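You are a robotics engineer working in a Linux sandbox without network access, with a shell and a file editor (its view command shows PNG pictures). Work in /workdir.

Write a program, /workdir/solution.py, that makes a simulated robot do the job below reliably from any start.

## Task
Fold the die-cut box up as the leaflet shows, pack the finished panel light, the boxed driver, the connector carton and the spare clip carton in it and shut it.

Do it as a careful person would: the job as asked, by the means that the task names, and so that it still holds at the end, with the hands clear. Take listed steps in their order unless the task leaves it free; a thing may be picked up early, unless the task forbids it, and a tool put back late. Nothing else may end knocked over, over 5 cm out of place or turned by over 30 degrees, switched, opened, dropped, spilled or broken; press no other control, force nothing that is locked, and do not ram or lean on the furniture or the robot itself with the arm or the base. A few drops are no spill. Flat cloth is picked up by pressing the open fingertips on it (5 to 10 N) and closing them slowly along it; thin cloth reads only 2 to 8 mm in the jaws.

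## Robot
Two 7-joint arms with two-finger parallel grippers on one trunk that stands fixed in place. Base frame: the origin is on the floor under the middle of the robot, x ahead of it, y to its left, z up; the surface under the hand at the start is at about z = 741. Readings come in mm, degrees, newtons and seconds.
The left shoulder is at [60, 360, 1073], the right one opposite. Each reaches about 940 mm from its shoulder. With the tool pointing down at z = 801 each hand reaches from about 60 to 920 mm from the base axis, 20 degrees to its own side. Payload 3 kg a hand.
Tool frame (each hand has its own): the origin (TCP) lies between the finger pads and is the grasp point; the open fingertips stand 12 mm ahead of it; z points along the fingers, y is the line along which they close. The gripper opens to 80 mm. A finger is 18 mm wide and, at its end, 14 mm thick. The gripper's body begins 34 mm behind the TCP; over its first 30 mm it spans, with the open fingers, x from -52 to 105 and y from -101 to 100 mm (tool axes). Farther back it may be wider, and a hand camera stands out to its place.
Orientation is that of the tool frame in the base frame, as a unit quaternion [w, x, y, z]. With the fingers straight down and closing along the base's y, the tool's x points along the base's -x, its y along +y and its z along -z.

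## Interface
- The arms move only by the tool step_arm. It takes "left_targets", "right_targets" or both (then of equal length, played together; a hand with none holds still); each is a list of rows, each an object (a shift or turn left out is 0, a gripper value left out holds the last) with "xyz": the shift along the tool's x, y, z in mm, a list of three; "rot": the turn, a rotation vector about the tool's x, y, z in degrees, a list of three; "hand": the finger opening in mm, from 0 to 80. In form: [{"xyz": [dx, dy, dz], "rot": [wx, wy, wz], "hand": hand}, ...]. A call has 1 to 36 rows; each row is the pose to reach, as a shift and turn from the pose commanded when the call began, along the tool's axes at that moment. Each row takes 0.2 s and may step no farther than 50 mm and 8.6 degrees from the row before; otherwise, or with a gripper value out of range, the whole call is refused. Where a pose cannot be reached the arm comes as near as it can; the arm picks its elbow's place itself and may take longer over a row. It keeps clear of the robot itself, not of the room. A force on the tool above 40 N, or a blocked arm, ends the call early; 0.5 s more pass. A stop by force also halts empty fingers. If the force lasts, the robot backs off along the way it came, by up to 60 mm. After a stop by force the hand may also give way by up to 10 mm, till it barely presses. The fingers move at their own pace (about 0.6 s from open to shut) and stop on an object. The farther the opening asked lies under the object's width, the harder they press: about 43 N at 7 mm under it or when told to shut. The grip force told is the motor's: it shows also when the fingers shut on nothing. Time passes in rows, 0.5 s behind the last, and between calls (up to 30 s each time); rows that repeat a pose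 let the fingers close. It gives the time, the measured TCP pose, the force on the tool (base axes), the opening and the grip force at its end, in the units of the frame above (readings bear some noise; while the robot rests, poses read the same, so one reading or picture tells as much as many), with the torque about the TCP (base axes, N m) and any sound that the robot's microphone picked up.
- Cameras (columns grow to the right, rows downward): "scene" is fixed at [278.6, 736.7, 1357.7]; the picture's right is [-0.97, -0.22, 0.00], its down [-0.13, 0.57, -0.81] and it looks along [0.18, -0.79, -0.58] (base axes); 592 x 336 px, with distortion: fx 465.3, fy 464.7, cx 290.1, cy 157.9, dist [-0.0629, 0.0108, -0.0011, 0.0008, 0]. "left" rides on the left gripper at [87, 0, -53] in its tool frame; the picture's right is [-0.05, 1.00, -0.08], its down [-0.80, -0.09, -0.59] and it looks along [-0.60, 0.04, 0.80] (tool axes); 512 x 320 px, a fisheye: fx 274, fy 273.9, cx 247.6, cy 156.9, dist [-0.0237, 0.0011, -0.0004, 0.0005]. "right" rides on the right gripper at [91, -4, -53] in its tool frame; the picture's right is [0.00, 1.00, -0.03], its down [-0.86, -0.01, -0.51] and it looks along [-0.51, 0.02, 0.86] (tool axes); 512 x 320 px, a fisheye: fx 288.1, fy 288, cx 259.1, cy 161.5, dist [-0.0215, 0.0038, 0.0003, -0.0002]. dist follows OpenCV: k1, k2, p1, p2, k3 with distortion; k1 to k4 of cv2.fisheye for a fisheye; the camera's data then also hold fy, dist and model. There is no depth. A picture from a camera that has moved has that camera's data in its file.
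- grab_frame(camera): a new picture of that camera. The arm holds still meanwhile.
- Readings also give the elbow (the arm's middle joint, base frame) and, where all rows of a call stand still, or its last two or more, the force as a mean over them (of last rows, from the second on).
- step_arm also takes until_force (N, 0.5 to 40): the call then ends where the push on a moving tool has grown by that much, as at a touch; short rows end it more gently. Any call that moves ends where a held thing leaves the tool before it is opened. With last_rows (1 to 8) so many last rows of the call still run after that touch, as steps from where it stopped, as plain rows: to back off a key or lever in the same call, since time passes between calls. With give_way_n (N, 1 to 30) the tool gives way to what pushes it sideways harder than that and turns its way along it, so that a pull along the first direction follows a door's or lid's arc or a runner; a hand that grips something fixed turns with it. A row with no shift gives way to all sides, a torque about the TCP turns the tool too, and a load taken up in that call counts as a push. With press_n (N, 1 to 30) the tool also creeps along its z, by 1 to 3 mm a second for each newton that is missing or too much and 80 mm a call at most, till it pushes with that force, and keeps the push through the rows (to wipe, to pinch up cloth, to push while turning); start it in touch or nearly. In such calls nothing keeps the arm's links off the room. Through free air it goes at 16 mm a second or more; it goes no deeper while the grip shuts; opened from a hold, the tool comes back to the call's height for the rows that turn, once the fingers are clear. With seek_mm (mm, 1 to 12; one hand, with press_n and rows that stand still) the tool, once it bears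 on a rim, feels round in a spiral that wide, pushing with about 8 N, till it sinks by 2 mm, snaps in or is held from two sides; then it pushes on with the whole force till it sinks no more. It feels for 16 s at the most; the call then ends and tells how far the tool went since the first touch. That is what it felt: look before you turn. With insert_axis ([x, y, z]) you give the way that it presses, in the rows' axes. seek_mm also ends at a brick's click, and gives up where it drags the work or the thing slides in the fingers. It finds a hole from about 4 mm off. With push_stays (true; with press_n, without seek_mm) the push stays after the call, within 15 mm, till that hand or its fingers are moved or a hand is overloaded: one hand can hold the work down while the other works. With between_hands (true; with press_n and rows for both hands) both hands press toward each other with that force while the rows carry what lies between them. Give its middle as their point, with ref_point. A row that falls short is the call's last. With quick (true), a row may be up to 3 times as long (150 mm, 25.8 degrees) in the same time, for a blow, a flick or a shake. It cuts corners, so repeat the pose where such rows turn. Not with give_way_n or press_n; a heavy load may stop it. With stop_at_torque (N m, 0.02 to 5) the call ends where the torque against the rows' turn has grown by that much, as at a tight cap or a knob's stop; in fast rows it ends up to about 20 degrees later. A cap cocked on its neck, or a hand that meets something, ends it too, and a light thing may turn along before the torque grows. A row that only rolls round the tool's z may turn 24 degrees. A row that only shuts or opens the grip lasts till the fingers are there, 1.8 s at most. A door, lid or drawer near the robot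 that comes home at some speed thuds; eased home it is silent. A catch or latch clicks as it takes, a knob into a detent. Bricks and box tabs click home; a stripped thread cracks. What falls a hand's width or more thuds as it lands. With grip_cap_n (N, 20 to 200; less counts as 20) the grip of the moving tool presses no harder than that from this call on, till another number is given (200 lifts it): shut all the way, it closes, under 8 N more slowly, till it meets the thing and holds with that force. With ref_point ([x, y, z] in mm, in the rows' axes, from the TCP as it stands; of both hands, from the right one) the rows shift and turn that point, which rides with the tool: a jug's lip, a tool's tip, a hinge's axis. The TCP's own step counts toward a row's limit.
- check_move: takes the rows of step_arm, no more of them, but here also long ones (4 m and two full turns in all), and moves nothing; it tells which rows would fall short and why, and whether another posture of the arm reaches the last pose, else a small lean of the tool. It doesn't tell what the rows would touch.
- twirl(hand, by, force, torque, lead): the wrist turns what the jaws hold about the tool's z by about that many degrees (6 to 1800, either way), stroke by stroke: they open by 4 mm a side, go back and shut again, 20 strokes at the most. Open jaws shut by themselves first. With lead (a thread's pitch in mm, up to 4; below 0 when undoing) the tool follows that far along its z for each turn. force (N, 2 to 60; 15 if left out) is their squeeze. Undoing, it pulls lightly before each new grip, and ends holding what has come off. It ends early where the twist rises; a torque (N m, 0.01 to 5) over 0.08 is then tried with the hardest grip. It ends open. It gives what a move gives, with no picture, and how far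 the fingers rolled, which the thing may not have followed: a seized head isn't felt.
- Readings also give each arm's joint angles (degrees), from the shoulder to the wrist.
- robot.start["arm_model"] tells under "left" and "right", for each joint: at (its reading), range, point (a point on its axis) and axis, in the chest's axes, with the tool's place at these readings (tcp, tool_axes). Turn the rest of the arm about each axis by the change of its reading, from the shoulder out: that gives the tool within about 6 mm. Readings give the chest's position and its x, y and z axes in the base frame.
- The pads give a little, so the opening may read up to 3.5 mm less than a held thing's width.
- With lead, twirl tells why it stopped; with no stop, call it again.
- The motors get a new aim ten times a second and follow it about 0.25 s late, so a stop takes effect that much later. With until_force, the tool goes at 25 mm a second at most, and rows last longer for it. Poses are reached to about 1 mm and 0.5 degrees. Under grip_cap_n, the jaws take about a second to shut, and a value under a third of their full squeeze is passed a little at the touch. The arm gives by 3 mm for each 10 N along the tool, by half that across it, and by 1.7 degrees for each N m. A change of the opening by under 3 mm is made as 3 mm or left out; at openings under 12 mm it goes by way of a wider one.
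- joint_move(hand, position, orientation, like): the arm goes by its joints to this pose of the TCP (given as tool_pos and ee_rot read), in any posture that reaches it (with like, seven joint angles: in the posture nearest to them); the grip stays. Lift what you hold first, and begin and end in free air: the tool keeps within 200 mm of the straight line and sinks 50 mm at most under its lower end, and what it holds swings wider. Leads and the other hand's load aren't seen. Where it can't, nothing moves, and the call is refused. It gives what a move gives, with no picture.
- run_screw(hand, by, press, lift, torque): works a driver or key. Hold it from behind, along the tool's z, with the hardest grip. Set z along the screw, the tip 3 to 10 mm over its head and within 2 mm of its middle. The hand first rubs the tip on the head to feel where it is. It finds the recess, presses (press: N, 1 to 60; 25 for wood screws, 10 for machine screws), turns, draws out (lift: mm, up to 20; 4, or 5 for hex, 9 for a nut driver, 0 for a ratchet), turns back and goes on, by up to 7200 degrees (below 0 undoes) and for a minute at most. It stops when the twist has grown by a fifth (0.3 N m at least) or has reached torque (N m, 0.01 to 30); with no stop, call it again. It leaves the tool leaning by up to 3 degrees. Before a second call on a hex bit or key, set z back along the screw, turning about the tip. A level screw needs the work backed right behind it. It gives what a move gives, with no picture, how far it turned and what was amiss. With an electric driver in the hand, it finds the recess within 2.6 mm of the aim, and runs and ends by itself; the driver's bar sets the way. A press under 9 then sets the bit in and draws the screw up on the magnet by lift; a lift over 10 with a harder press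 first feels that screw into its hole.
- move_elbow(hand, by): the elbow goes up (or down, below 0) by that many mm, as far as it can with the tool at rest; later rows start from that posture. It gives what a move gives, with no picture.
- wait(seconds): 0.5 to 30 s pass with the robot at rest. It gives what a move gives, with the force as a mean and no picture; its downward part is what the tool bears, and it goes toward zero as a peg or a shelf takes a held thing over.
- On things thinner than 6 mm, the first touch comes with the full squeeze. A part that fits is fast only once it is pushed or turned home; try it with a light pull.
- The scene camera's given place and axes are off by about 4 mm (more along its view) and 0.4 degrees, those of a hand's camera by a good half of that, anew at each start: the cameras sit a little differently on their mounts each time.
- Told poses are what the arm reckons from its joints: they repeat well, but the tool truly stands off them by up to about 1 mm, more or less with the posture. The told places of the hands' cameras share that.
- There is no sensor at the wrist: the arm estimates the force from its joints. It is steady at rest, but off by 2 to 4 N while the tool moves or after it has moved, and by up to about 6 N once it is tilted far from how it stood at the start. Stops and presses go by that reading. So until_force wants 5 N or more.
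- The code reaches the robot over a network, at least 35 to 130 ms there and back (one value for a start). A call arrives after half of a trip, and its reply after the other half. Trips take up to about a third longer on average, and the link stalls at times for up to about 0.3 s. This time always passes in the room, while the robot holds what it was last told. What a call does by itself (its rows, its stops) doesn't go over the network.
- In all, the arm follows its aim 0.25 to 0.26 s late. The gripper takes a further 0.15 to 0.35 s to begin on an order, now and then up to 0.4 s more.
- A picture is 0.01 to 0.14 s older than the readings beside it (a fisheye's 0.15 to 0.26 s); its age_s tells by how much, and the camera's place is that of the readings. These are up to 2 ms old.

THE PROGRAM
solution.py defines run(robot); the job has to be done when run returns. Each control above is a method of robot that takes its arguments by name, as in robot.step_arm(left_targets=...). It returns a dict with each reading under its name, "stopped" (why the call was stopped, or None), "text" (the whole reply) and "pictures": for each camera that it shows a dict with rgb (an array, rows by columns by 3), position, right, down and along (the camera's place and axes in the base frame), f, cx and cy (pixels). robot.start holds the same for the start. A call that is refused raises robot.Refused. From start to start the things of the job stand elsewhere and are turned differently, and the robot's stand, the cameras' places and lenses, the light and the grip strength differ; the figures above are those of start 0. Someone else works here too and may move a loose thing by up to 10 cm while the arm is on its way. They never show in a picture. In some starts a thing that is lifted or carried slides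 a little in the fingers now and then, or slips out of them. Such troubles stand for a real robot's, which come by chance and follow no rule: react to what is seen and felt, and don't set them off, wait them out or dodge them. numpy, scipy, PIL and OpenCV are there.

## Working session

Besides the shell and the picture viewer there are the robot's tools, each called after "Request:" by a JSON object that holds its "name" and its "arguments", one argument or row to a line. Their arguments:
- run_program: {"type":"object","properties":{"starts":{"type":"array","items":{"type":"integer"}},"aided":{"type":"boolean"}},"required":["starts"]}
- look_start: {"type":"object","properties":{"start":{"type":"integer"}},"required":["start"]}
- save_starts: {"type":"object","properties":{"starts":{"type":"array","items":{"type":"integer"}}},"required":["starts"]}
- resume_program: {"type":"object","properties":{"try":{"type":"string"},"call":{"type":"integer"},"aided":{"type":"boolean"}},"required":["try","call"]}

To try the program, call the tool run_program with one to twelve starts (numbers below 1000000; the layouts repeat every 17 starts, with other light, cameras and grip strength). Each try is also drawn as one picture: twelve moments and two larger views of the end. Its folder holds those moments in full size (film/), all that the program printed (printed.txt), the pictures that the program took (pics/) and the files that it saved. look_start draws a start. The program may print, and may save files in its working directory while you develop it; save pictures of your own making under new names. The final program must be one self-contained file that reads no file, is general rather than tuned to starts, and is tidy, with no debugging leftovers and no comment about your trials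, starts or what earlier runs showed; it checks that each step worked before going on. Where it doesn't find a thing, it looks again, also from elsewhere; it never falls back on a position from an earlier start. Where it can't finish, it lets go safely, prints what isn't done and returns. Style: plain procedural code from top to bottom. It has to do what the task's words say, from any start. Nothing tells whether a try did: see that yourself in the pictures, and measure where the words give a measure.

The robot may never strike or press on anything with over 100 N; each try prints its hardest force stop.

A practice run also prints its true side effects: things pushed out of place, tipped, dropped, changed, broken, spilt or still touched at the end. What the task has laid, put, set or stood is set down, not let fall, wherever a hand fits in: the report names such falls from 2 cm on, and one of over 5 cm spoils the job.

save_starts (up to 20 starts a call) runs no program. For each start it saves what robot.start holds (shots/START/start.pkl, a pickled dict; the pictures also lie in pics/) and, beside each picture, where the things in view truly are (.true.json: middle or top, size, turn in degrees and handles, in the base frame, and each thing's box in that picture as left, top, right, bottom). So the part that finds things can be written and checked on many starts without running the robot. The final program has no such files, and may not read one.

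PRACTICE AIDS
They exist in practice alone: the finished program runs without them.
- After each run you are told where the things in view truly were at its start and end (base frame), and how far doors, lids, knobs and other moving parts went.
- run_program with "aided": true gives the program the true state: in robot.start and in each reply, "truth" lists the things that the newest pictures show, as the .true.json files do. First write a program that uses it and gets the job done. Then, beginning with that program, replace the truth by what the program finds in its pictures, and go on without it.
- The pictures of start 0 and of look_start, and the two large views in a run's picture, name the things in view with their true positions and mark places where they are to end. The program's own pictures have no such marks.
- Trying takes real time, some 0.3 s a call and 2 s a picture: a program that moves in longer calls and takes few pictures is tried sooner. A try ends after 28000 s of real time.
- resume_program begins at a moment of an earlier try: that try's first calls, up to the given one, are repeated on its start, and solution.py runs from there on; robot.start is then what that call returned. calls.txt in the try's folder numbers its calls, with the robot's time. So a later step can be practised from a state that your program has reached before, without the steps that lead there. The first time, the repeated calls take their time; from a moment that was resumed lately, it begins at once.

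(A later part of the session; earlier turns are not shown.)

```bash
cd /workdir && cat s1.py
```

```text
"""Fold the die-cut box, pack the panel light and its three cartons in it, and shut it.

Box frame (mm): the origin is on the table under the middle of the box's floor, u runs across the
box away from the robot, v runs from the lid toward the front wall, and z is up.
A pose is (position, rotation matrix), with the finger opening as an optional third part.
"""
from contextlib import suppress
from types import SimpleNamespace

import cv2
import numpy as np
from scipy import ndimage
from scipy.spatial.transform import Rotation

UP = np.array([0.0, 0.0, 1.0])
HANDS = ('left', 'right')
SIDE = {'left': 1, 'right': -1}
OTHER = {'left': 'right', 'right': 'left'}
TIP = 12.4      # how far the fingertips stand ahead of the TCP
FINGER = 14.0   # thickness of a fingertip

job = SimpleNamespace()


class Stuck(Exception):
    """A step of the job did not work."""


# ---------------------------------------------------------------- geometry

def norm(vector):
    return np.linalg.norm(vector, axis=-1)


def heading(degrees):
    return np.array([np.cos(np.radians(degrees)), np.sin(np.radians(degrees))])


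def bearing(vector):
    return np.degrees(np.arctan2(vector[1], vector[0]))


def spin(axis, degrees):
    return cv2.Rodrigues(np.asarray(axis, float) / norm(axis) * np.radians(degrees))[0]


def orient(azimuth, lean_x=0, lean_y=0):
    """The tool pointing down, its camera toward the azimuth, its wrist leaning toward x and y."""
    lean = Rotation.from_rotvec([-lean_y, lean_x, 0], degrees=True).as_matrix()
    return lean @ spin(UP, azimuth) @ np.diag([1.0, -1.0, -1.0])


def orient_angles(hand, rotation):
    """The inverse of orient, with the azimuth in the range that this wrist can turn through."""
    wrist = -rotation[:, 2]
    lean = heading(bearing(wrist)) * bearing([wrist[2], norm(wrist[:2])])
    camera = Rotation.from_rotvec([lean[1], -lean[0], 0], degrees=True).apply(rotation[:, 0])
    lowest = -70 if hand == 'left' else 70
    return np.array([(bearing(camera) - lowest) % 360 + lowest, *lean])


def box_vector(u, v, z):
    return spin(UP, job.yaw) @ np.array([u, v, z], float)


def box_point(u, v, z):
    return job.origin + box_vector(u, v, z)


def box_orient(azimuth, lean_u=0, lean_v=0):
    return spin(UP, job.yaw) @ orient(azimuth, lean_u, lean_v)


def in_box(point):
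    return (point - job.origin) @ spin(UP, job.yaw)


def shifted(pose, shift):
    return (pose[0] + shift, *pose[1:])


def opened(pose, width):
    return pose[0], pose[1], width


# ---------------------------------------------------------------- moving the arms

def reading(hand, name):
    return np.array(job.reply[f'{hand}_{name}'], float)


def tool_pose(hand):
    return reading(hand, 'tool_pos'), Rotation.from_quat(np.roll(reading(hand, 'ee_rot'), -1)).as_matrix()


def rows_through(ways, step, turn):
    """Cut the ways of one or both hands into rows of at most step mm and turn degrees."""
    rows = {hand: [job.aim[hand]] for hand in ways}
    for goals in zip(*ways.values()):
        legs = [(hand, rows[hand][-1][0], orient_angles(hand, rows[hand][-1][1]), goal, orient_angles(hand, goal[1]))
                for hand, goal in zip(ways, goals)]
        need = max(max(norm(goal[0] - p) / step, norm(b - a) / turn) for _, p, a, goal, b in legs)
        count = max(1, int(np.ceil(need - 1e-6)))
        for hand, p, a, goal, b in legs:
            for t in np.arange(1, count + 1) / count:
                rows[hand].append((p + (goal[0] - p) * t, orient(*(a + (b - a) * t)), *goal[2:]))
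    return {hand: poses[1:] for hand, poses in rows.items()}


def row_from(origin, pose):
    row = {'xyz': ((pose[0] - origin[0]) @ origin[1]).tolist(),
           'rot': Rotation.from_matrix(origin[1].T @ pose[1]).as_rotvec(degrees=True).tolist()}
    if len(pose) > 2:
        row['hand'] = float(np.clip(pose[2], 0, 80))
    return row


def move(ways, step=40, turn=7.2, laden=False, **options):
    """Play the ways of one or both hands. Returns whether a force, or the loss of a load, stopped them."""
    rows = rows_through(ways, step, turn)
    for first in range(0, len(next(iter(rows.values()))), 36):
        for hand in ways:
            part = rows[hand][first:first + 36]
            options[f'{hand}_targets'] = [row_from(job.aim[hand], pose) for pose in part]
            job.aim[hand] = part[-1][:2]
        job.reply = job.robot.step_arm(**options)
        job.heard += job.reply['text'].partition('heard:')[2].partition('\n')[0]
        stopped, short = bool(job.reply['stopped']), 'out of reach' in job.reply['text']
        miss = max(norm(tool_pose(hand)[0] - job.aim[hand][0]) for hand in ways)
        if stopped or short or 'press_n' in options:
            job.aim.update({hand: tool_pose(hand) for hand in ways})
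        if stopped and not laden and 'held thing left' in job.reply['stopped']:
            done = first + int(job.reply['stopped'].partition('row')[2].split()[0]) - 1
            return move({hand: rows[hand][done:] for hand in ways}, step, turn, **options)
        if stopped:
            return True
        if short and miss > 6:
            raise Stuck('a hand cannot reach')
    return False


def go(hand, way, **options):
    return move({hand: way}, **options)


def travel(hand, way, **options):
    """Move along a way that ends in free air, and wait there for the fingers."""
    if go(hand, way, **options):
        raise Stuck(f'the {hand} hand met something')
    if len(way[-1]) > 2 and abs(reading(hand, 'grip_width') - way[-1][2]) > 3:
        set_fingers(hand, way[-1][2])
    job.aim[hand] = tool_pose(hand)


def holds_something(hand):
    return reading(hand, 'grip_width') > 15 and reading(hand, 'grasp_force') > 5


def carry(hand, way, step):
    """Move a held thing along a way. Returns whether it got there in the fingers."""
    return not go(hand, way, step=step, laden=True) and holds_something(hand)


def feel(hand, pose, beyond, step=1.5):
    """Creep down to a pose, and this far beyond it, until something is touched.

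    The force reading is noisy, so a touch that comes early counts only when it is felt there again.
    """
    for _ in range(4):
        before = job.aim[hand][0][2]
        if not go(hand, [shifted(pose, -beyond * UP)], step=step, until_force=5):
            return False
        if not pose[0][2] + 1.5 < job.aim[hand][0][2] < before - 1:
            break
    return True


def set_fingers(hand, width, **options):
    go(hand, [opened(job.aim[hand], width)] * 5, **options)
    return reading(hand, 'grip_width')


def arm_pose(hand, joints):
    """The tool's pose and the joints' points and axes at these joint angles."""
    model = job.arms[hand]
    rotation, shift = np.transpose(job.reply['chest axes']), np.array(job.reply['chest position'])
    points, axes = [], []
    for angle, zero, point, axis in zip(joints, model['at'], model['point'], model['axis']):
        points.append(rotation @ point + shift)
        axes.append(rotation @ axis)
        turn = spin(axes[-1], angle - zero)
        rotation, shift = turn @ rotation, turn @ (shift - points[-1]) + points[-1]
    tcp = rotation @ model['tcp'] + shift
    return tcp, rotation @ np.transpose(model['tool_axes']), np.array(points), np.array(axes)


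def arm_posture(hand, pose, elbow):
    """Joint angles that reach a pose with the arm upright and its third joint at elbow."""
    azimuth, *lean = orient_angles(hand, pose[1])
    toward = -SIDE[hand] * bearing(pose[0] - job.arms[hand]['point'][0])
    joints = np.array([toward, 25, 0, 115, 0, 40, SIDE[hand] * (azimuth - 180) + toward])
    for share in np.clip(np.linspace(-0.5, 1.5, 40), 0, 1):
        joints[2] = elbow * share
        tcp, rotation, points, axes = arm_pose(hand, joints)
        twist = Rotation.from_matrix(orient(azimuth, *np.multiply(lean, share)) @ rotation.T).as_rotvec()
        slopes = np.hstack([np.cross(axes, tcp - points), 300 * axes]).T
        slopes[:, 2] = 0
        change = slopes.T @ np.linalg.solve(slopes @ slopes.T + 200 * np.eye(6), np.r_[pose[0] - tcp, 300 * twist])
        joints += np.clip(np.degrees(change), -15, 15)
    return joints


def set_elbow(hand, elbow):
    """Undo the elbow's drift; a larger value swings it out, away from the other arm."""
    if abs(reading(hand, 'joint angles')[2] - elbow) > 12:
        position, rotation = job.aim[hand]
        quaternion = np.roll(Rotation.from_matrix(rotation).as_quat(), 1)
        try:
            job.reply = job.robot.joint_move(hand=hand, position=position.tolist(), orientation=quaternion.tolist(),
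                                             like=arm_posture(hand, job.aim[hand], elbow).tolist())
        except job.robot.Refused:
            return
        job.aim[hand] = tool_pose(hand)


def raised(pose, height):
    return shifted(pose, UP * max(0, job.origin[2] + height - pose[0][2]))


def way_out(hand, pose):
    """From above the box out to the hand's own side, clear of its shoulder, the other arm and the lamp."""
    u, v, z = in_box(pose[0])
    side = SIDE[hand]
    low = min(135, in_box(job.rack)[1] - 150) if hand == 'left' else 135
    low = side * max(side * v + 15, low)
    points = [box_point(u, *place) for place in ((v + 15 * side, z), (low, z + 20), (low + 20 * side, max(z, 205)))]
    for point in points[1:]:
        point[0] = max(point[0], 60 + np.sqrt(max(380 ** 2 - (point[1] - 360 * side) ** 2, 0)))
    return [(point, *pose[1:]) for point in points]


def stand_aside(hand, v=230):
    """Take a hand to its own side, from where its camera overlooks the box."""
    job.aim[hand] = tool_pose(hand)
    if in_box(job.aim[hand][0])[2] < 200:
        above = raised(job.aim[hand], 105)
        way = way_out(hand, above)
        travel(hand, [above] + way[:2])
        set_elbow(hand, 5)
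        travel(hand, way[2:])
    travel(hand, [(box_point(30, SIDE[hand] * v, 235), box_orient(180 - 90 * SIDE[hand]), 80)])


def hover(hand, pose, height=100, elbow=None):
    """Bring a hand to a pose at the box, coming down on it from this height."""
    above = raised(pose, height)
    way = [raised(job.aim[hand], height)]
    if in_box(way[0][0])[2] > 200:
        way += way_out(hand, above)[:0:-1]
    travel(hand, way + [above])
    if elbow is not None:
        set_elbow(hand, elbow)
    travel(hand, [pose], step=25)


def on_card(u, v, rotation, height):
    """The pose with the shut fingers' lowest corner at this height."""
    sink = min((rotation @ [x, y, TIP])[2] for x in (-9, 9) for y in (-FINGER, FINGER))
    return box_point(u, v, height - sink), rotation, 0


def touch_card(hand, u, v, rotation, height=100, elbow=None):
    """Set the shut fingers on flat card. Returns the force that was read above it."""
    hover(hand, on_card(u, v, rotation, height), height, elbow)
    idle = reading(hand, 'ft_force')
    travel(hand, [on_card(u, v, rotation, 14)], step=25)
    idle = (idle + reading(hand, 'ft_force')) / 2
    if not feel(hand, on_card(u, v, rotation, 3), 13):
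        raise Stuck('the card was not felt')
    return idle


def hold_down(hand, u, v, rotation, newtons, height=100, elbow=None):
    idle = touch_card(hand, u, v, rotation, height, elbow)
    job.hold = idle, hand, u, v, rotation, newtons
    go(hand, [job.aim[hand]] * 12, press_n=float(newtons - idle @ rotation[:, 2]), push_stays=True)


def keep_holding():
    """Take hold anew if the holding hand has eased off or the card has slid under it."""
    idle, hand, u, v, rotation, newtons = job.hold
    slid = norm((tool_pose(hand)[0] - on_card(u, v, rotation, 0)[0])[:2])
    if (reading(hand, 'ft_force') - idle)[2] < 0.6 * newtons or slid > 10:
        job.aim[hand] = tool_pose(hand)
        hold_down(hand, u, v, rotation, newtons, 30)
```

```bash
cd /workdir && cat s2.py
```

```text
# ---------------------------------------------------------------- cameras

def block(xs, ys, zs):
    return np.array([[x, y, z] for x in xs for y in ys for z in zs], float)


HAND_BLOCKS = [block((-32, 32), (-102, 102), (-32, -105)), block((-56, 108), (-26, 26), (-50, -100)),
               block((64, 108), (-26, 26), (-30, -60)), block((-55, 55), (-85, 85), (-105, -260))]


def project(view, points):
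    """Where points show in a hand camera's fisheye picture."""
    x, y, z = np.moveaxis((points - view['eye']) @ view['axes'], -1, 0)
    radius = np.hypot(x, y) + 1e-9
    angle = np.minimum(np.arctan2(radius, z), 1.4)
    scale = angle * np.polyval([*view['dist'][::-1], 1], angle ** 2) / radius
    return np.stack([view['cx'] + view['f'] * x * scale, view['cy'] + view['fy'] * y * scale], -1)


def pick(image, pixels):
    """The image's values at these pixels; 0 outside it."""
    flat = pixels.reshape(-1, 2).astype(np.float32)
    padded = np.vstack([flat, np.zeros((1000 - len(flat) % 1000, 2), np.float32)]).reshape(-1, 1000, 2)
    values = cv2.remap(image, padded, None, cv2.INTER_LINEAR).reshape(-1, *image.shape[2:])
    return values[:len(flat)].reshape(pixels.shape[:-1] + image.shape[2:])


def robot_free(view):
    """1 where the picture shows no part of the robot's hands and forearms, else 0."""
    mask = np.ones(view['rgb'].shape[:2], np.float32)
    for hand in HANDS:
        position, rotation = tool_pose(hand)
        half = reading(hand, 'grip_width') / 2
        finger = np.vstack([block((-11, 11), (half - 3, half + 16), (14,)),
                            block((-14, 14), (half - 3, half + 32), (-20, -36))])
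        parts = [finger, finger * [1, -1, 1]] + HAND_BLOCKS[:1 if hand == view['hand'] else None]
        parts = [part @ rotation.T + position for part in parts]
        if hand != view['hand']:
            joints = arm_pose(hand, reading(hand, 'joint angles'))[2]
            parts.append(np.vstack([joint + block(*[(-75, 75)] * 3) for joint in joints[[3, 4, 6]]]))
        for part in parts:
            points = np.linspace(part[:, None], part[None], 7).reshape(-1, 3)
            rays = points - view['eye']
            points = points[rays @ view['axes'][:, 2] > 0.2 * norm(rays)]
            if len(points):
                cv2.fillConvexPoly(mask, cv2.convexHull(project(view, points).astype(np.int32)), 0)
    mask[:2] = mask[-2:] = mask[:, :2] = mask[:, -2:] = 0
    return mask


def remounted(view, error):
    """The view with its camera shifted (mm) and turned (degrees) along its own axes."""
    turn = cv2.Rodrigues(np.radians(error[3:]))[0]
    return dict(view, eye=view['eye'] + view['axes'] @ error[:3], axes=view['axes'] @ turn)


def take_view(hand):
    job.reply = job.robot.wait(seconds=0.5)
    view = dict(job.robot.grab_frame(camera=hand)['pictures'][hand], hand=hand)
    view['eye'] = np.array(view['position'], float)
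    view['axes'] = np.column_stack([view['right'], view['down'], view['along']])
    view['rgb'] = cv2.GaussianBlur(view['rgb'].astype(np.float32), (0, 0), 0.7)
    view['free'] = robot_free(view)
    return remounted(view, job.mount[hand])


# An outline is (pixels, inward normals, shade): points along the edges that a model shows in one
# view, and for each the change of colour (a unit vector) that is expected on stepping inward.

def edge_profiles(view, outline, reach):
    """How strongly the expected edge shows at each offset along the normals."""
    pixels, normals, shade = outline
    offsets = np.arange(-reach - 1, reach + 1.1, 0.5)
    probes = pixels[:, None] + offsets[:, None] * normals[:, None]
    colours = pick(view['rgb'], probes)
    along = np.einsum('nkc,nc->nk', colours, shade)
    strength = (along[:, 2:] - along[:, :-2]) / (colours.mean((1, 2))[:, None] + 20)
    shown = (pick(view['free'], probes).min(1) > 0.99) & shade.any(1)
    return offsets[1:-1], strength * shown[:, None], shown


def edge_count(view, outline, reach):
    """How many points of the outline lie on an edge, and how many are in view."""
    _, strength, shown = edge_profiles(view, outline, reach)
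    return np.tanh(np.maximum(strength.max(1), 0) ** 2 / 0.012).sum(), shown.sum()


def edge_evidence(views, model, values, reach=1):
    return np.sum([edge_count(view, model(values, view), reach) for view in views], 0)


def fit_outline(views, model, guess, doubt, reaches=(10, 6, 3, 2)):
    """Adjust a model's values until its outline lies on the pictures' edges."""
    values, doubt = np.array(guess, float), np.array(doubt, float)
    for reach in reaches:
        slopes, gaps = [], []
        for view in views:
            outline = model(values, view)
            offsets, strength, _ = edge_profiles(view, outline, reach)
            best = (strength * (1 - 0.5 * (offsets / offsets[-1]) ** 2))[:, 1:-1].argmax(1) + 1
            before, peak, after = (strength[np.arange(len(best)), best + k] for k in (-1, 0, 1))
            good = (peak > 0.06) & (2 * peak > before + after)
            between = np.clip((after - before) / np.maximum(2 * peak - before - after, 1e-6) / 4, -0.5, 0.5)
            moved = [model(values + 0.01 * unit, view)[0] - outline[0] for unit in np.eye(len(values))]
            slopes.append(np.einsum('knc,nc->nk', moved, outline[1])[good] / 0.01)
            gaps.append((offsets[best] + between)[good])
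        slopes, gaps, change = np.vstack(slopes), np.concatenate(gaps), np.zeros(len(values))
        for width in np.geomspace(reach, 0.3 + reach / 10, 8):
            weighted = slopes.T / (1 + ((gaps - slopes @ change) / width) ** 2) ** 2
            change = np.linalg.solve(weighted @ slopes + np.diag(doubt ** -2),
                                     weighted @ gaps + (guess - values) / doubt ** 2)
        values += change
    return values


def polygon_samples(corners, spacing):
    """Points along a flat polygon's edges, and for each a neighbour along the edge and one inside."""
    corners = np.array(corners, float)
    samples = []
    for a, b in zip(corners, np.roll(corners, -1, 0)):
        count = int(norm(b - a) // spacing)
        along = (b - a) / norm(b - a)
        inward = corners.mean(0) - a - along * ((corners.mean(0) - a) @ along)
        for t in (np.arange(count) + 0.5) / max(count, 1):
            samples.append(a + (b - a) * t + np.array([0 * along, along, inward / norm(inward)]))
    return np.array(samples)


def outline_of(view, samples, shade):
    here, along, inside = np.moveaxis(project(view, samples), 1, 0)
    normals = (along - here)[:, ::-1] * [1, -1] / (norm(along - here)[:, None] + 1e-9)
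    normals *= np.sign(np.sum(normals * (inside - here), 1))[:, None]
    return here, normals, np.broadcast_to(shade, (len(here), 3))


# ---------------------------------------------------------------- the box's shape

def mirrored(half):
    return half + [(-u, v) for u, v in half[::-1]]


def die_cut():
    """The panels as name: (parent, point on the crease, direction away from the crease, corners)."""
    panels = {
        'floor': (None, None, None, mirrored([(119.5, -97.5), (119.5, 97.5)])),
        'front': ('floor', (0, 97.5), (0, 1), mirrored([(120, 97.5), (120, 150.5)])),
        'ledge': ('front', (0, 150.5), (0, 1), mirrored([(116.5, 150.5), (116.5, 157.4)])),
        'inner': ('ledge', (0, 157.4), (0, 1), mirrored([(116.5, 157.4), (113.5, 209)])),
        'back': ('floor', (0, -97.5), (0, -1), mirrored([(119.5, -97.5), (119.5, -150.5)])),
        'lid': ('back', (0, -150.5), (0, -1), mirrored([(115, -150.5), (115, -335.7)])),
        'flap': ('lid', (0, -335.7), (0, -1), mirrored([(109, -335.7), (97, -380)]))}
    for s, side in ((1, 'far'), (-1, 'near')):
        wall = [(119.5, -94.3), (172.8, -94.3), (172.8, 94.3), (119.5, 94.3)]
        ear = [(122.5, 94.3), (171, 94.3), (171, 134), (160, 154), (122.5, 154)]
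        wing = [(115, -154), (128, -161), (141, -177), (157.5, -207), (157.5, -313), (115, -330)]
        panels[f'{side} side'] = 'floor', (119.5 * s, 0), (s, 0), np.multiply(wall, (s, 1))
        panels[f'{side} wing'] = 'lid', (115 * s, 0), (s, 0), np.multiply(wing, (s, 1))
        for t, end in ((1, 'front'), (-1, 'back')):
            panels[f'{side} {end} ear'] = f'{side} side', (0, 94.3 * t), (0, t), np.multiply(ear, (s, t))
    return panels


PANELS = die_cut()
PANEL_SAMPLES = {name: polygon_samples(panel[3], 8) for name, panel in PANELS.items()}
SLOT_SAMPLES = np.vstack([polygon_samples([(u, 88.5), (u + 37, 88.5), (u + 37, 93), (u, 93)], 2.2) for u in (-84, 47)])
TABLE, BROWN, WHITE = range(3)
SHADES = np.zeros((3, 3, 3))
SHADES[BROWN, TABLE] = 0.85, 0.52, 0.05
SHADES[WHITE, TABLE] = 0.58, 0.58, 0.58
SHADES[WHITE, BROWN] = -0.1, 0.35, 0.93
SHADES[BROWN, WHITE] = 0.1, -0.35, -0.93


def panel_frames(origin, yaw, folds):
    """For each panel, the rotation and shift that take its flat (u, v, 0) to its middle plane."""
    frames = {'floor': (spin(UP, yaw), origin + 1.5 * UP)}
    for name, (parent, crease, away, _) in list(PANELS.items())[1:]:
        rotation, shift = frames[parent]
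        turned = rotation @ spin([away[1], -away[0], 0], folds[name])
        frames[name] = turned, shift + (rotation - turned)[:, :2] @ crease
    return frames


def in_polygon(points, corners):
    corners = np.array(corners, float)
    normals = (np.roll(corners, -1, 0) - corners)[:, ::-1] * [1, -1]
    sides = points @ normals.T > np.sum(corners * normals, 1)
    return sides.all(-1) | ~sides.any(-1)


def first_hits(eye, points, frames):
    """The colour and the number of the panel that the rays toward these points meet first."""
    nearest, colour, panel = np.full(len(points), np.inf), np.full(len(points), TABLE), np.full(len(points), -1)
    for number, (name, (rotation, shift)) in enumerate(frames.items()):
        start, rays = (eye - shift) @ rotation, (points - eye) @ rotation
        length = (1.5 * np.sign(start[2]) - start[2]) / (rays[:, 2] + 1e-9)
        hit = (0 < length) & (length < nearest) & in_polygon(start[:2] + length[:, None] * rays[:, :2], PANELS[name][3])
        nearest[hit], colour[hit], panel[hit] = length[hit], BROWN if start[2] > 0 else WHITE, number
    return colour, panel


def box_edges(view, origin, yaw, folds):
    """Points along the edges of the box's panels and slots, and their shades as this view shows them."""
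    frames = panel_frames(origin, yaw, folds)
    samples, backs, owners = [], [], []
    for number, (name, (rotation, shift)) in enumerate(frames.items()):
        normal = rotation[:, 2] * np.sign((view['eye'] - shift) @ rotation[:, 2])
        samples.append(PANEL_SAMPLES[name] @ rotation[:, :2].T + shift + 1.5 * normal)
        backs += [-2 * normal] * len(samples[-1])
        owners += [number] * len(samples[-1])
    samples, backs = np.vstack(samples), np.array(backs)
    slots = SLOT_SAMPLES @ spin(UP, yaw)[:, :2].T + origin + 3 * UP
    inward, rays = samples[:, 2] - samples[:, 0], samples[:, 0] - view['eye']
    probes = np.vstack([samples[:, 0] + 3 * inward, samples[:, 0] - 7 * inward, slots[:, 0]])
    (inside, outside, _), (panel, _, over_slot) = (np.split(part, [len(samples), 2 * len(samples)])
                                                   for part in first_hits(view['eye'], probes, frames))
    shown = (panel == owners) & (np.sum(backs * rays, 1) > 0.24 * norm(rays))
    top_shows = (inward[:, 2] < -0.8) & (inside == BROWN)
    slot_shows = (over_slot == 0) & (folds['inner'] < 45)
    shades = [SHADES[inside, outside] * shown[:, None], -SHADES[BROWN, TABLE] * slot_shows[:, None]]
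    return np.vstack([samples + (backs * top_shows[:, None])[:, None], slots]), np.vstack(shades)


def box_outline(view, origin, yaw, folds):
    return outline_of(view, *box_edges(view, origin, yaw, folds))


def covered_by_box(points, origin, yaw):
    """Which points of the table lie under the flat blank."""
    flat = (points - origin[:2]) @ spin(UP, yaw)[:2, :2]
    return np.any([in_polygon(flat, panel[3]) for panel in PANELS.values()], 0)


# ---------------------------------------------------------------- surveying the table

CELL = 4.0
GRID = np.dstack(np.meshgrid(np.arange(200, 1200, CELL), np.arange(-900, 800, CELL), indexing='ij'))


def from_above(view, height):
    """The picture laid on a level plane over GRID, and where it covers that plane."""
    pixels = project(view, np.dstack([GRID, np.full(GRID.shape[:2], height)]))
    return pick(view['rgb'], pixels), pick(view['free'], pixels) > 0.99


def find_blank(views, height):
    """Search the table for the flat blank's outline. Returns its origin, its yaw and the share that fits."""
    slopes = np.zeros((2, *GRID.shape[:2]), np.float32)
    for view in views:
        colours, seen = from_above(view, height)
        redness = np.log(colours[..., 0] + 10) - 0.5 * np.log(colours[..., 2] + 10)
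        slope = np.array([ndimage.gaussian_filter(redness, 1.5, order) for order in ((1, 0), (0, 1))])
        slopes += slope / np.hypot(np.hypot(*slope), 0.06) * ndimage.binary_erosion(seen, iterations=5)
    samples = np.vstack(list(PANEL_SAMPLES.values()))
    inward = samples[:, 2] - samples[:, 0]
    outer = ~covered_by_box(samples[:, 0] - 7 * inward, np.zeros(2), 0)
    best = []
    for yaw in range(-80, 81, 2):
        turn = spin(UP, yaw)[:2, :2]
        cells = np.round(samples[outer, 0] @ turn.T / CELL).astype(int) + 100
        pattern = np.zeros((201, 201, 2), np.float32)
        pattern[tuple(cells.T)] = inward[outer] @ turn.T
        score = sum(cv2.filter2D(slopes[k], -1, pattern[..., k], borderType=cv2.BORDER_CONSTANT) for k in (0, 1))
        best.append((score.max(), *GRID.reshape(-1, 2)[score.argmax()], height, yaw))

    def model(values, view):
        return box_outline(view, values[:3], values[3], dict.fromkeys(PANELS, 0))
    values = fit_outline(views, model, max(best)[1:], (30, 30, 15, 5))
    found, in_view = edge_evidence(views, model, values, 2)
    return values[:3], values[3], found / max(in_view, 150)


def against_table(view, height):
    """The view from above as (brightness, redness, blueness) relative to the bare table, and its cover."""
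    colours, seen = from_above(view, height)
    logs = ndimage.gaussian_filter(np.log(colours + 12), (0.7, 0.7, 0))
    tones = np.dstack([logs.mean(2), logs[..., 0] - logs[..., 1], logs[..., 2] - logs[..., 1]])
    seen = ndimage.binary_erosion(seen, iterations=2)
    sample = seen & job.bare
    return tones - np.median(tones[sample if sample.sum() > 50 else seen], 0), seen


def largest_patch(mask):
    patches = ndimage.label(mask)[0]
    return patches == np.bincount(patches[mask], minlength=2)[1:].argmax() + 1


def table_depth(points):
    """How far points lie beyond the table's near edge."""
    return points[..., 0] - np.polyval(job.edge, points[..., 1])


def map_table(views):
    """Find the bare table, its near edge and the leaflet that stands at its back."""
    blank = covered_by_box(GRID, job.origin, job.yaw)
    away = ndimage.distance_transform_edt(~blank) * CELL
    job.bare = (away > 15) & (away < 130) & (GRID[..., 0] > job.origin[0] - 100)
    dark, bright, looks = np.zeros((3, *blank.shape))
    for view in views:
        tones, seen = against_table(view, job.origin[2])
        looks += seen
        dark += seen & (tones[..., 0] < 0.4) & (norm(tones[..., 1:]) < 0.11)
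        bright += seen & (tones[..., 0] > 0.5)
    bare = ndimage.binary_opening(ndimage.binary_closing(dark > 0), np.ones((7, 7)))
    rim = bare[1:] & ~bare[:-1] & (np.roll(looks, 3, 0)[1:] > 0) & (away[1:] > 12)
    rim = GRID[1:][rim & (GRID[1:, :, 0] < job.origin[0])]
    lines = []
    for slope in np.arange(-0.3, 0.3, 0.005):
        counts, steps = np.histogram(rim[:, 0] - slope * rim[:, 1], np.arange(210, 700, 2))
        counts = np.convolve(counts, np.ones(5), 'same')
        lines.append((counts.max(), slope, steps[counts.argmax()]))
    count, *job.edge = max(lines)
    if count < 40:
        raise Stuck("the table's edge was not found")
    depth = table_depth(GRID)
    job.bare = largest_patch((bare | (away < 15)) & (depth > 0) & (depth < 660))
    hull = cv2.convexHull(np.argwhere(job.bare)[:, ::-1].astype(np.int32))
    job.table = cv2.fillConvexPoly(np.zeros(blank.shape, np.uint8), hull, 1) > 0
    job.bare &= bare
    tall = ndimage.binary_closing((bright > 0) & ~bare & (away > 8) & (depth > 330) & (depth < 560), iterations=2)
    job.leaflet = GRID[ndimage.binary_opening(tall & (abs(GRID[..., 1]) < 400), np.ones((9, 9)))]


# ---------------------------------------------------------------- finding the things

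def search_box(views, spread):
    """The box's rough place (x, y, yaw) within this many mm of where it was."""
    edges = [box_edges(view, job.origin, job.yaw, job.folds) for view in views]
    edges = [(samples[shades.any(1)][::2] - job.origin, shades[shades.any(1)][::2]) for samples, shades in edges]
    steps = np.arange(-spread, spread + 1, 8)
    scores = []
    for x, y, turn in block(steps, steps, np.arange(-(spread // 24), spread // 24 + 1) * 3):
        score = -0.1 * norm([x, y, 4 * turn])
        for view, (samples, shades) in zip(views, edges):
            outline = outline_of(view, samples @ spin(UP, turn).T + job.origin + [x, y, 0], shades)
            score += edge_count(view, outline, 4)[0]
        scores.append((score, job.origin[0] + x, job.origin[1] + y, job.yaw + turn))
    return max(scores)[1:]


def fitting_share(views, origin, yaw, folds):
    """The share of the box's outline that lies on edges, where it shows over the table and past the rack."""
    counts = []
    for view in views:
        samples, shades = box_edges(view, origin, yaw, folds)
        eye, rays = view['eye'], samples[:, 0] - view['eye']
        over_table = table_depth(eye + rays * (origin[2] - eye[2]) / rays[:, 2:]) > 5
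        at_rack = eye + rays * np.clip((job.rack[1] - eye[1]) / (rays[:, 1:2] + 1e-9), 0, 1)
        plain = over_table & (norm(at_rack - job.rack) > 110)
        counts.append(edge_count(view, outline_of(view, samples, shades * plain[:, None]), 1.5))
    found, in_view = np.sum(counts, 0)
    return found / max(in_view, 30)


def fit_box(views, creases, spread, least):
    """Update the box's place and the angles of these creases, if at least this share of its outline fits."""
    def model(values, view):
        folds = job.folds | dict(zip(creases, values[3:]))
        return box_outline(view, np.r_[values[:2], job.origin[2]], values[2], folds)
    guess = [*search_box(views, spread), *(job.folds[name] for name in creases)]
    doubt = [5, 5, 2] + [10] * len(creases)
    values = fit_outline(views, model, guess, doubt, (9, 5, 3))
    for k in range(3, len(values)):
        trials = [np.r_[values[:k], angle, values[k + 1:]] for angle in range(0, 110, 4)]
        scores = [np.dot(edge_evidence(views, model, trial, 2), (1, -0.4)) - abs(trial[k] - guess[k]) / 10
                  for trial in trials]
        values = trials[np.argmax(scores)]
    values = fit_outline(views, model, values, doubt, (3, 2))
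    origin, folds = np.r_[values[:2], job.origin[2]], job.folds | dict(zip(creases, values[3:]))
    if fitting_share(views, origin, values[2], folds) < least:
        return False
    job.origin, job.yaw, job.folds = origin, values[2], folds
    return True


def look(hands, *creases):
    """Measure anew where the box stands and how far these creases are folded."""
    for u, z in ((-45, 15), (90, 15), (-45, -30)):
        views = [take_view(hand) for hand in hands]
        if fit_box(views, creases, 24, 0.6) or fit_box(views, creases, 112, 0.5):
            return views
        for hand in hands:
            travel(hand, [shifted(job.aim[hand], box_vector(u, SIDE[hand] * z, z))])
    raise Stuck('the box is not where or how it should be')


LAMP_RIM = polygon_samples(85 * heading(np.arange(0, 360, 5)).T, 7)
BLUE = (-2.6, 3.4)
CARTONS = {  # size, weights of redness and blueness that single out its colour, shade of its edge
    'boxed driver': ((70, 36, 22), BLUE, (0.2, 0.45, 0.87)),
    'connector carton': ((42, 30, 20), (1.45, -1.45), (0.93, 0.33, -0.15)),
    'spare clip carton': ((42, 34, 20), (-4.0, -2.0), (0.05, 0.95, 0.3))}


def find_lamp(views):
    """The middle and the yaw of the panel light as it stands on edge, its flange to the left."""
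    def model(values, view):
        rotation = spin(UP, values[2]) @ spin([1, 0, 0], 92)
        rim = LAMP_RIM @ rotation[:, :2].T + [*values[:2], job.origin[2] + 89] - 15 * rotation[:, 2]
        return outline_of(view, rim, SHADES[WHITE, TABLE] * (rim[:, 0, 2:] > job.origin[2] + 70))
    fits = [(0, 0, 0, 0)]
    for view in views:
        tones, seen = against_table(view, job.origin[2] + 10)
        rack = largest_patch(seen & (tones[..., 1:] @ BLUE > 1) & job.table & (GRID[..., 1] > job.origin[1]))
        tones, seen = against_table(view, job.origin[2] + 150)
        white = seen & (tones[..., 0] > 0.6) & (norm(tones[..., 1:]) < 0.2)
        cells = GRID[largest_patch(white & ndimage.binary_dilation(rack, iterations=20))]
        for shift in block((-20, 0, 20, 40), (-8, 8), (0,)) if len(cells) > 50 else ():
            values = fit_outline(views, model, [*cells.mean(0), 0] + shift, (30, 30, 10))
            found, in_view = edge_evidence(views, model, values, 2)
            fits.append((found / max(in_view, 30), *values))
    share, x, y, yaw = max(fits)
    return SimpleNamespace(middle=np.array([x, y, job.origin[2] + 89]), yaw=yaw) if share > 0.5 else None


def carton_outline(view, values, size, base, shade):
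    samples = polygon_samples(mirrored([(size[0] / 2, -size[1] / 2), (size[0] / 2, size[1] / 2)]), 4)
    foot = samples @ spin(UP, values[2])[:, :2].T + [*values[:2], base]
    facing = np.sum((foot[:, 0] - foot[:, 2]) * (view['eye'] - foot[:, 0]), 1) > 60
    weights = np.r_[np.ones(len(foot)), facing]
    return outline_of(view, np.vstack([foot + size[2] * UP, foot]), weights[:, None] * shade)


def carton_spots(name, view):
    """Where this view shows the two most vivid patches of a carton's colour and size."""
    size, hue, _ = CARTONS[name]
    tones, seen = against_table(view, job.origin[2] + 20)
    colour = tones[..., 1:] @ hue
    coloured = ndimage.binary_closing(colour > 1, iterations=2) & seen & (norm(GRID - job.rack[:2]) > 140)
    patches = ndimage.label(coloured)[0]
    areas = np.bincount(patches.ravel()) * CELL ** 2 / (size[0] * size[1])
    vivid = np.bincount(patches.ravel(), (colour ** 2 * job.table).ravel()) * (0.25 < areas) * (areas < 3)
    return [GRID[patches == number].mean(0) for number in np.argsort(-vivid)[:2] if vivid[number] > vivid.max() / 2]


def find_carton(name, views):
    """A carton that lies on the table on any of its faces, or None."""
    size, _, shade = CARTONS[name]
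    base, fits = job.origin[2], []
    for spot in (spot for view in views for spot in carton_spots(name, view)):
        for order in ((0, 1, 2), (0, 2, 1), (1, 2, 0)):
            lying = np.take(size, order)

            def model(values, view):
                return carton_outline(view, values, lying, base, shade)
            for yaw in range(0, 180, 20):
                values = fit_outline(views, model, [*spot, yaw], (20, 20, 30), (6, 4, 2))
                found, in_view = edge_evidence(views, model, values)
                fits.append((found / max(in_view, 30) + 0.1 * (order[2] == 2), *values, *lying))
    if not fits or max(fits)[0] < 0.55:
        return None
    share, x, y, yaw, *lying = max(fits)
    return SimpleNamespace(foot=np.array([x, y, base]), yaw=yaw, size=lying, share=share)
```

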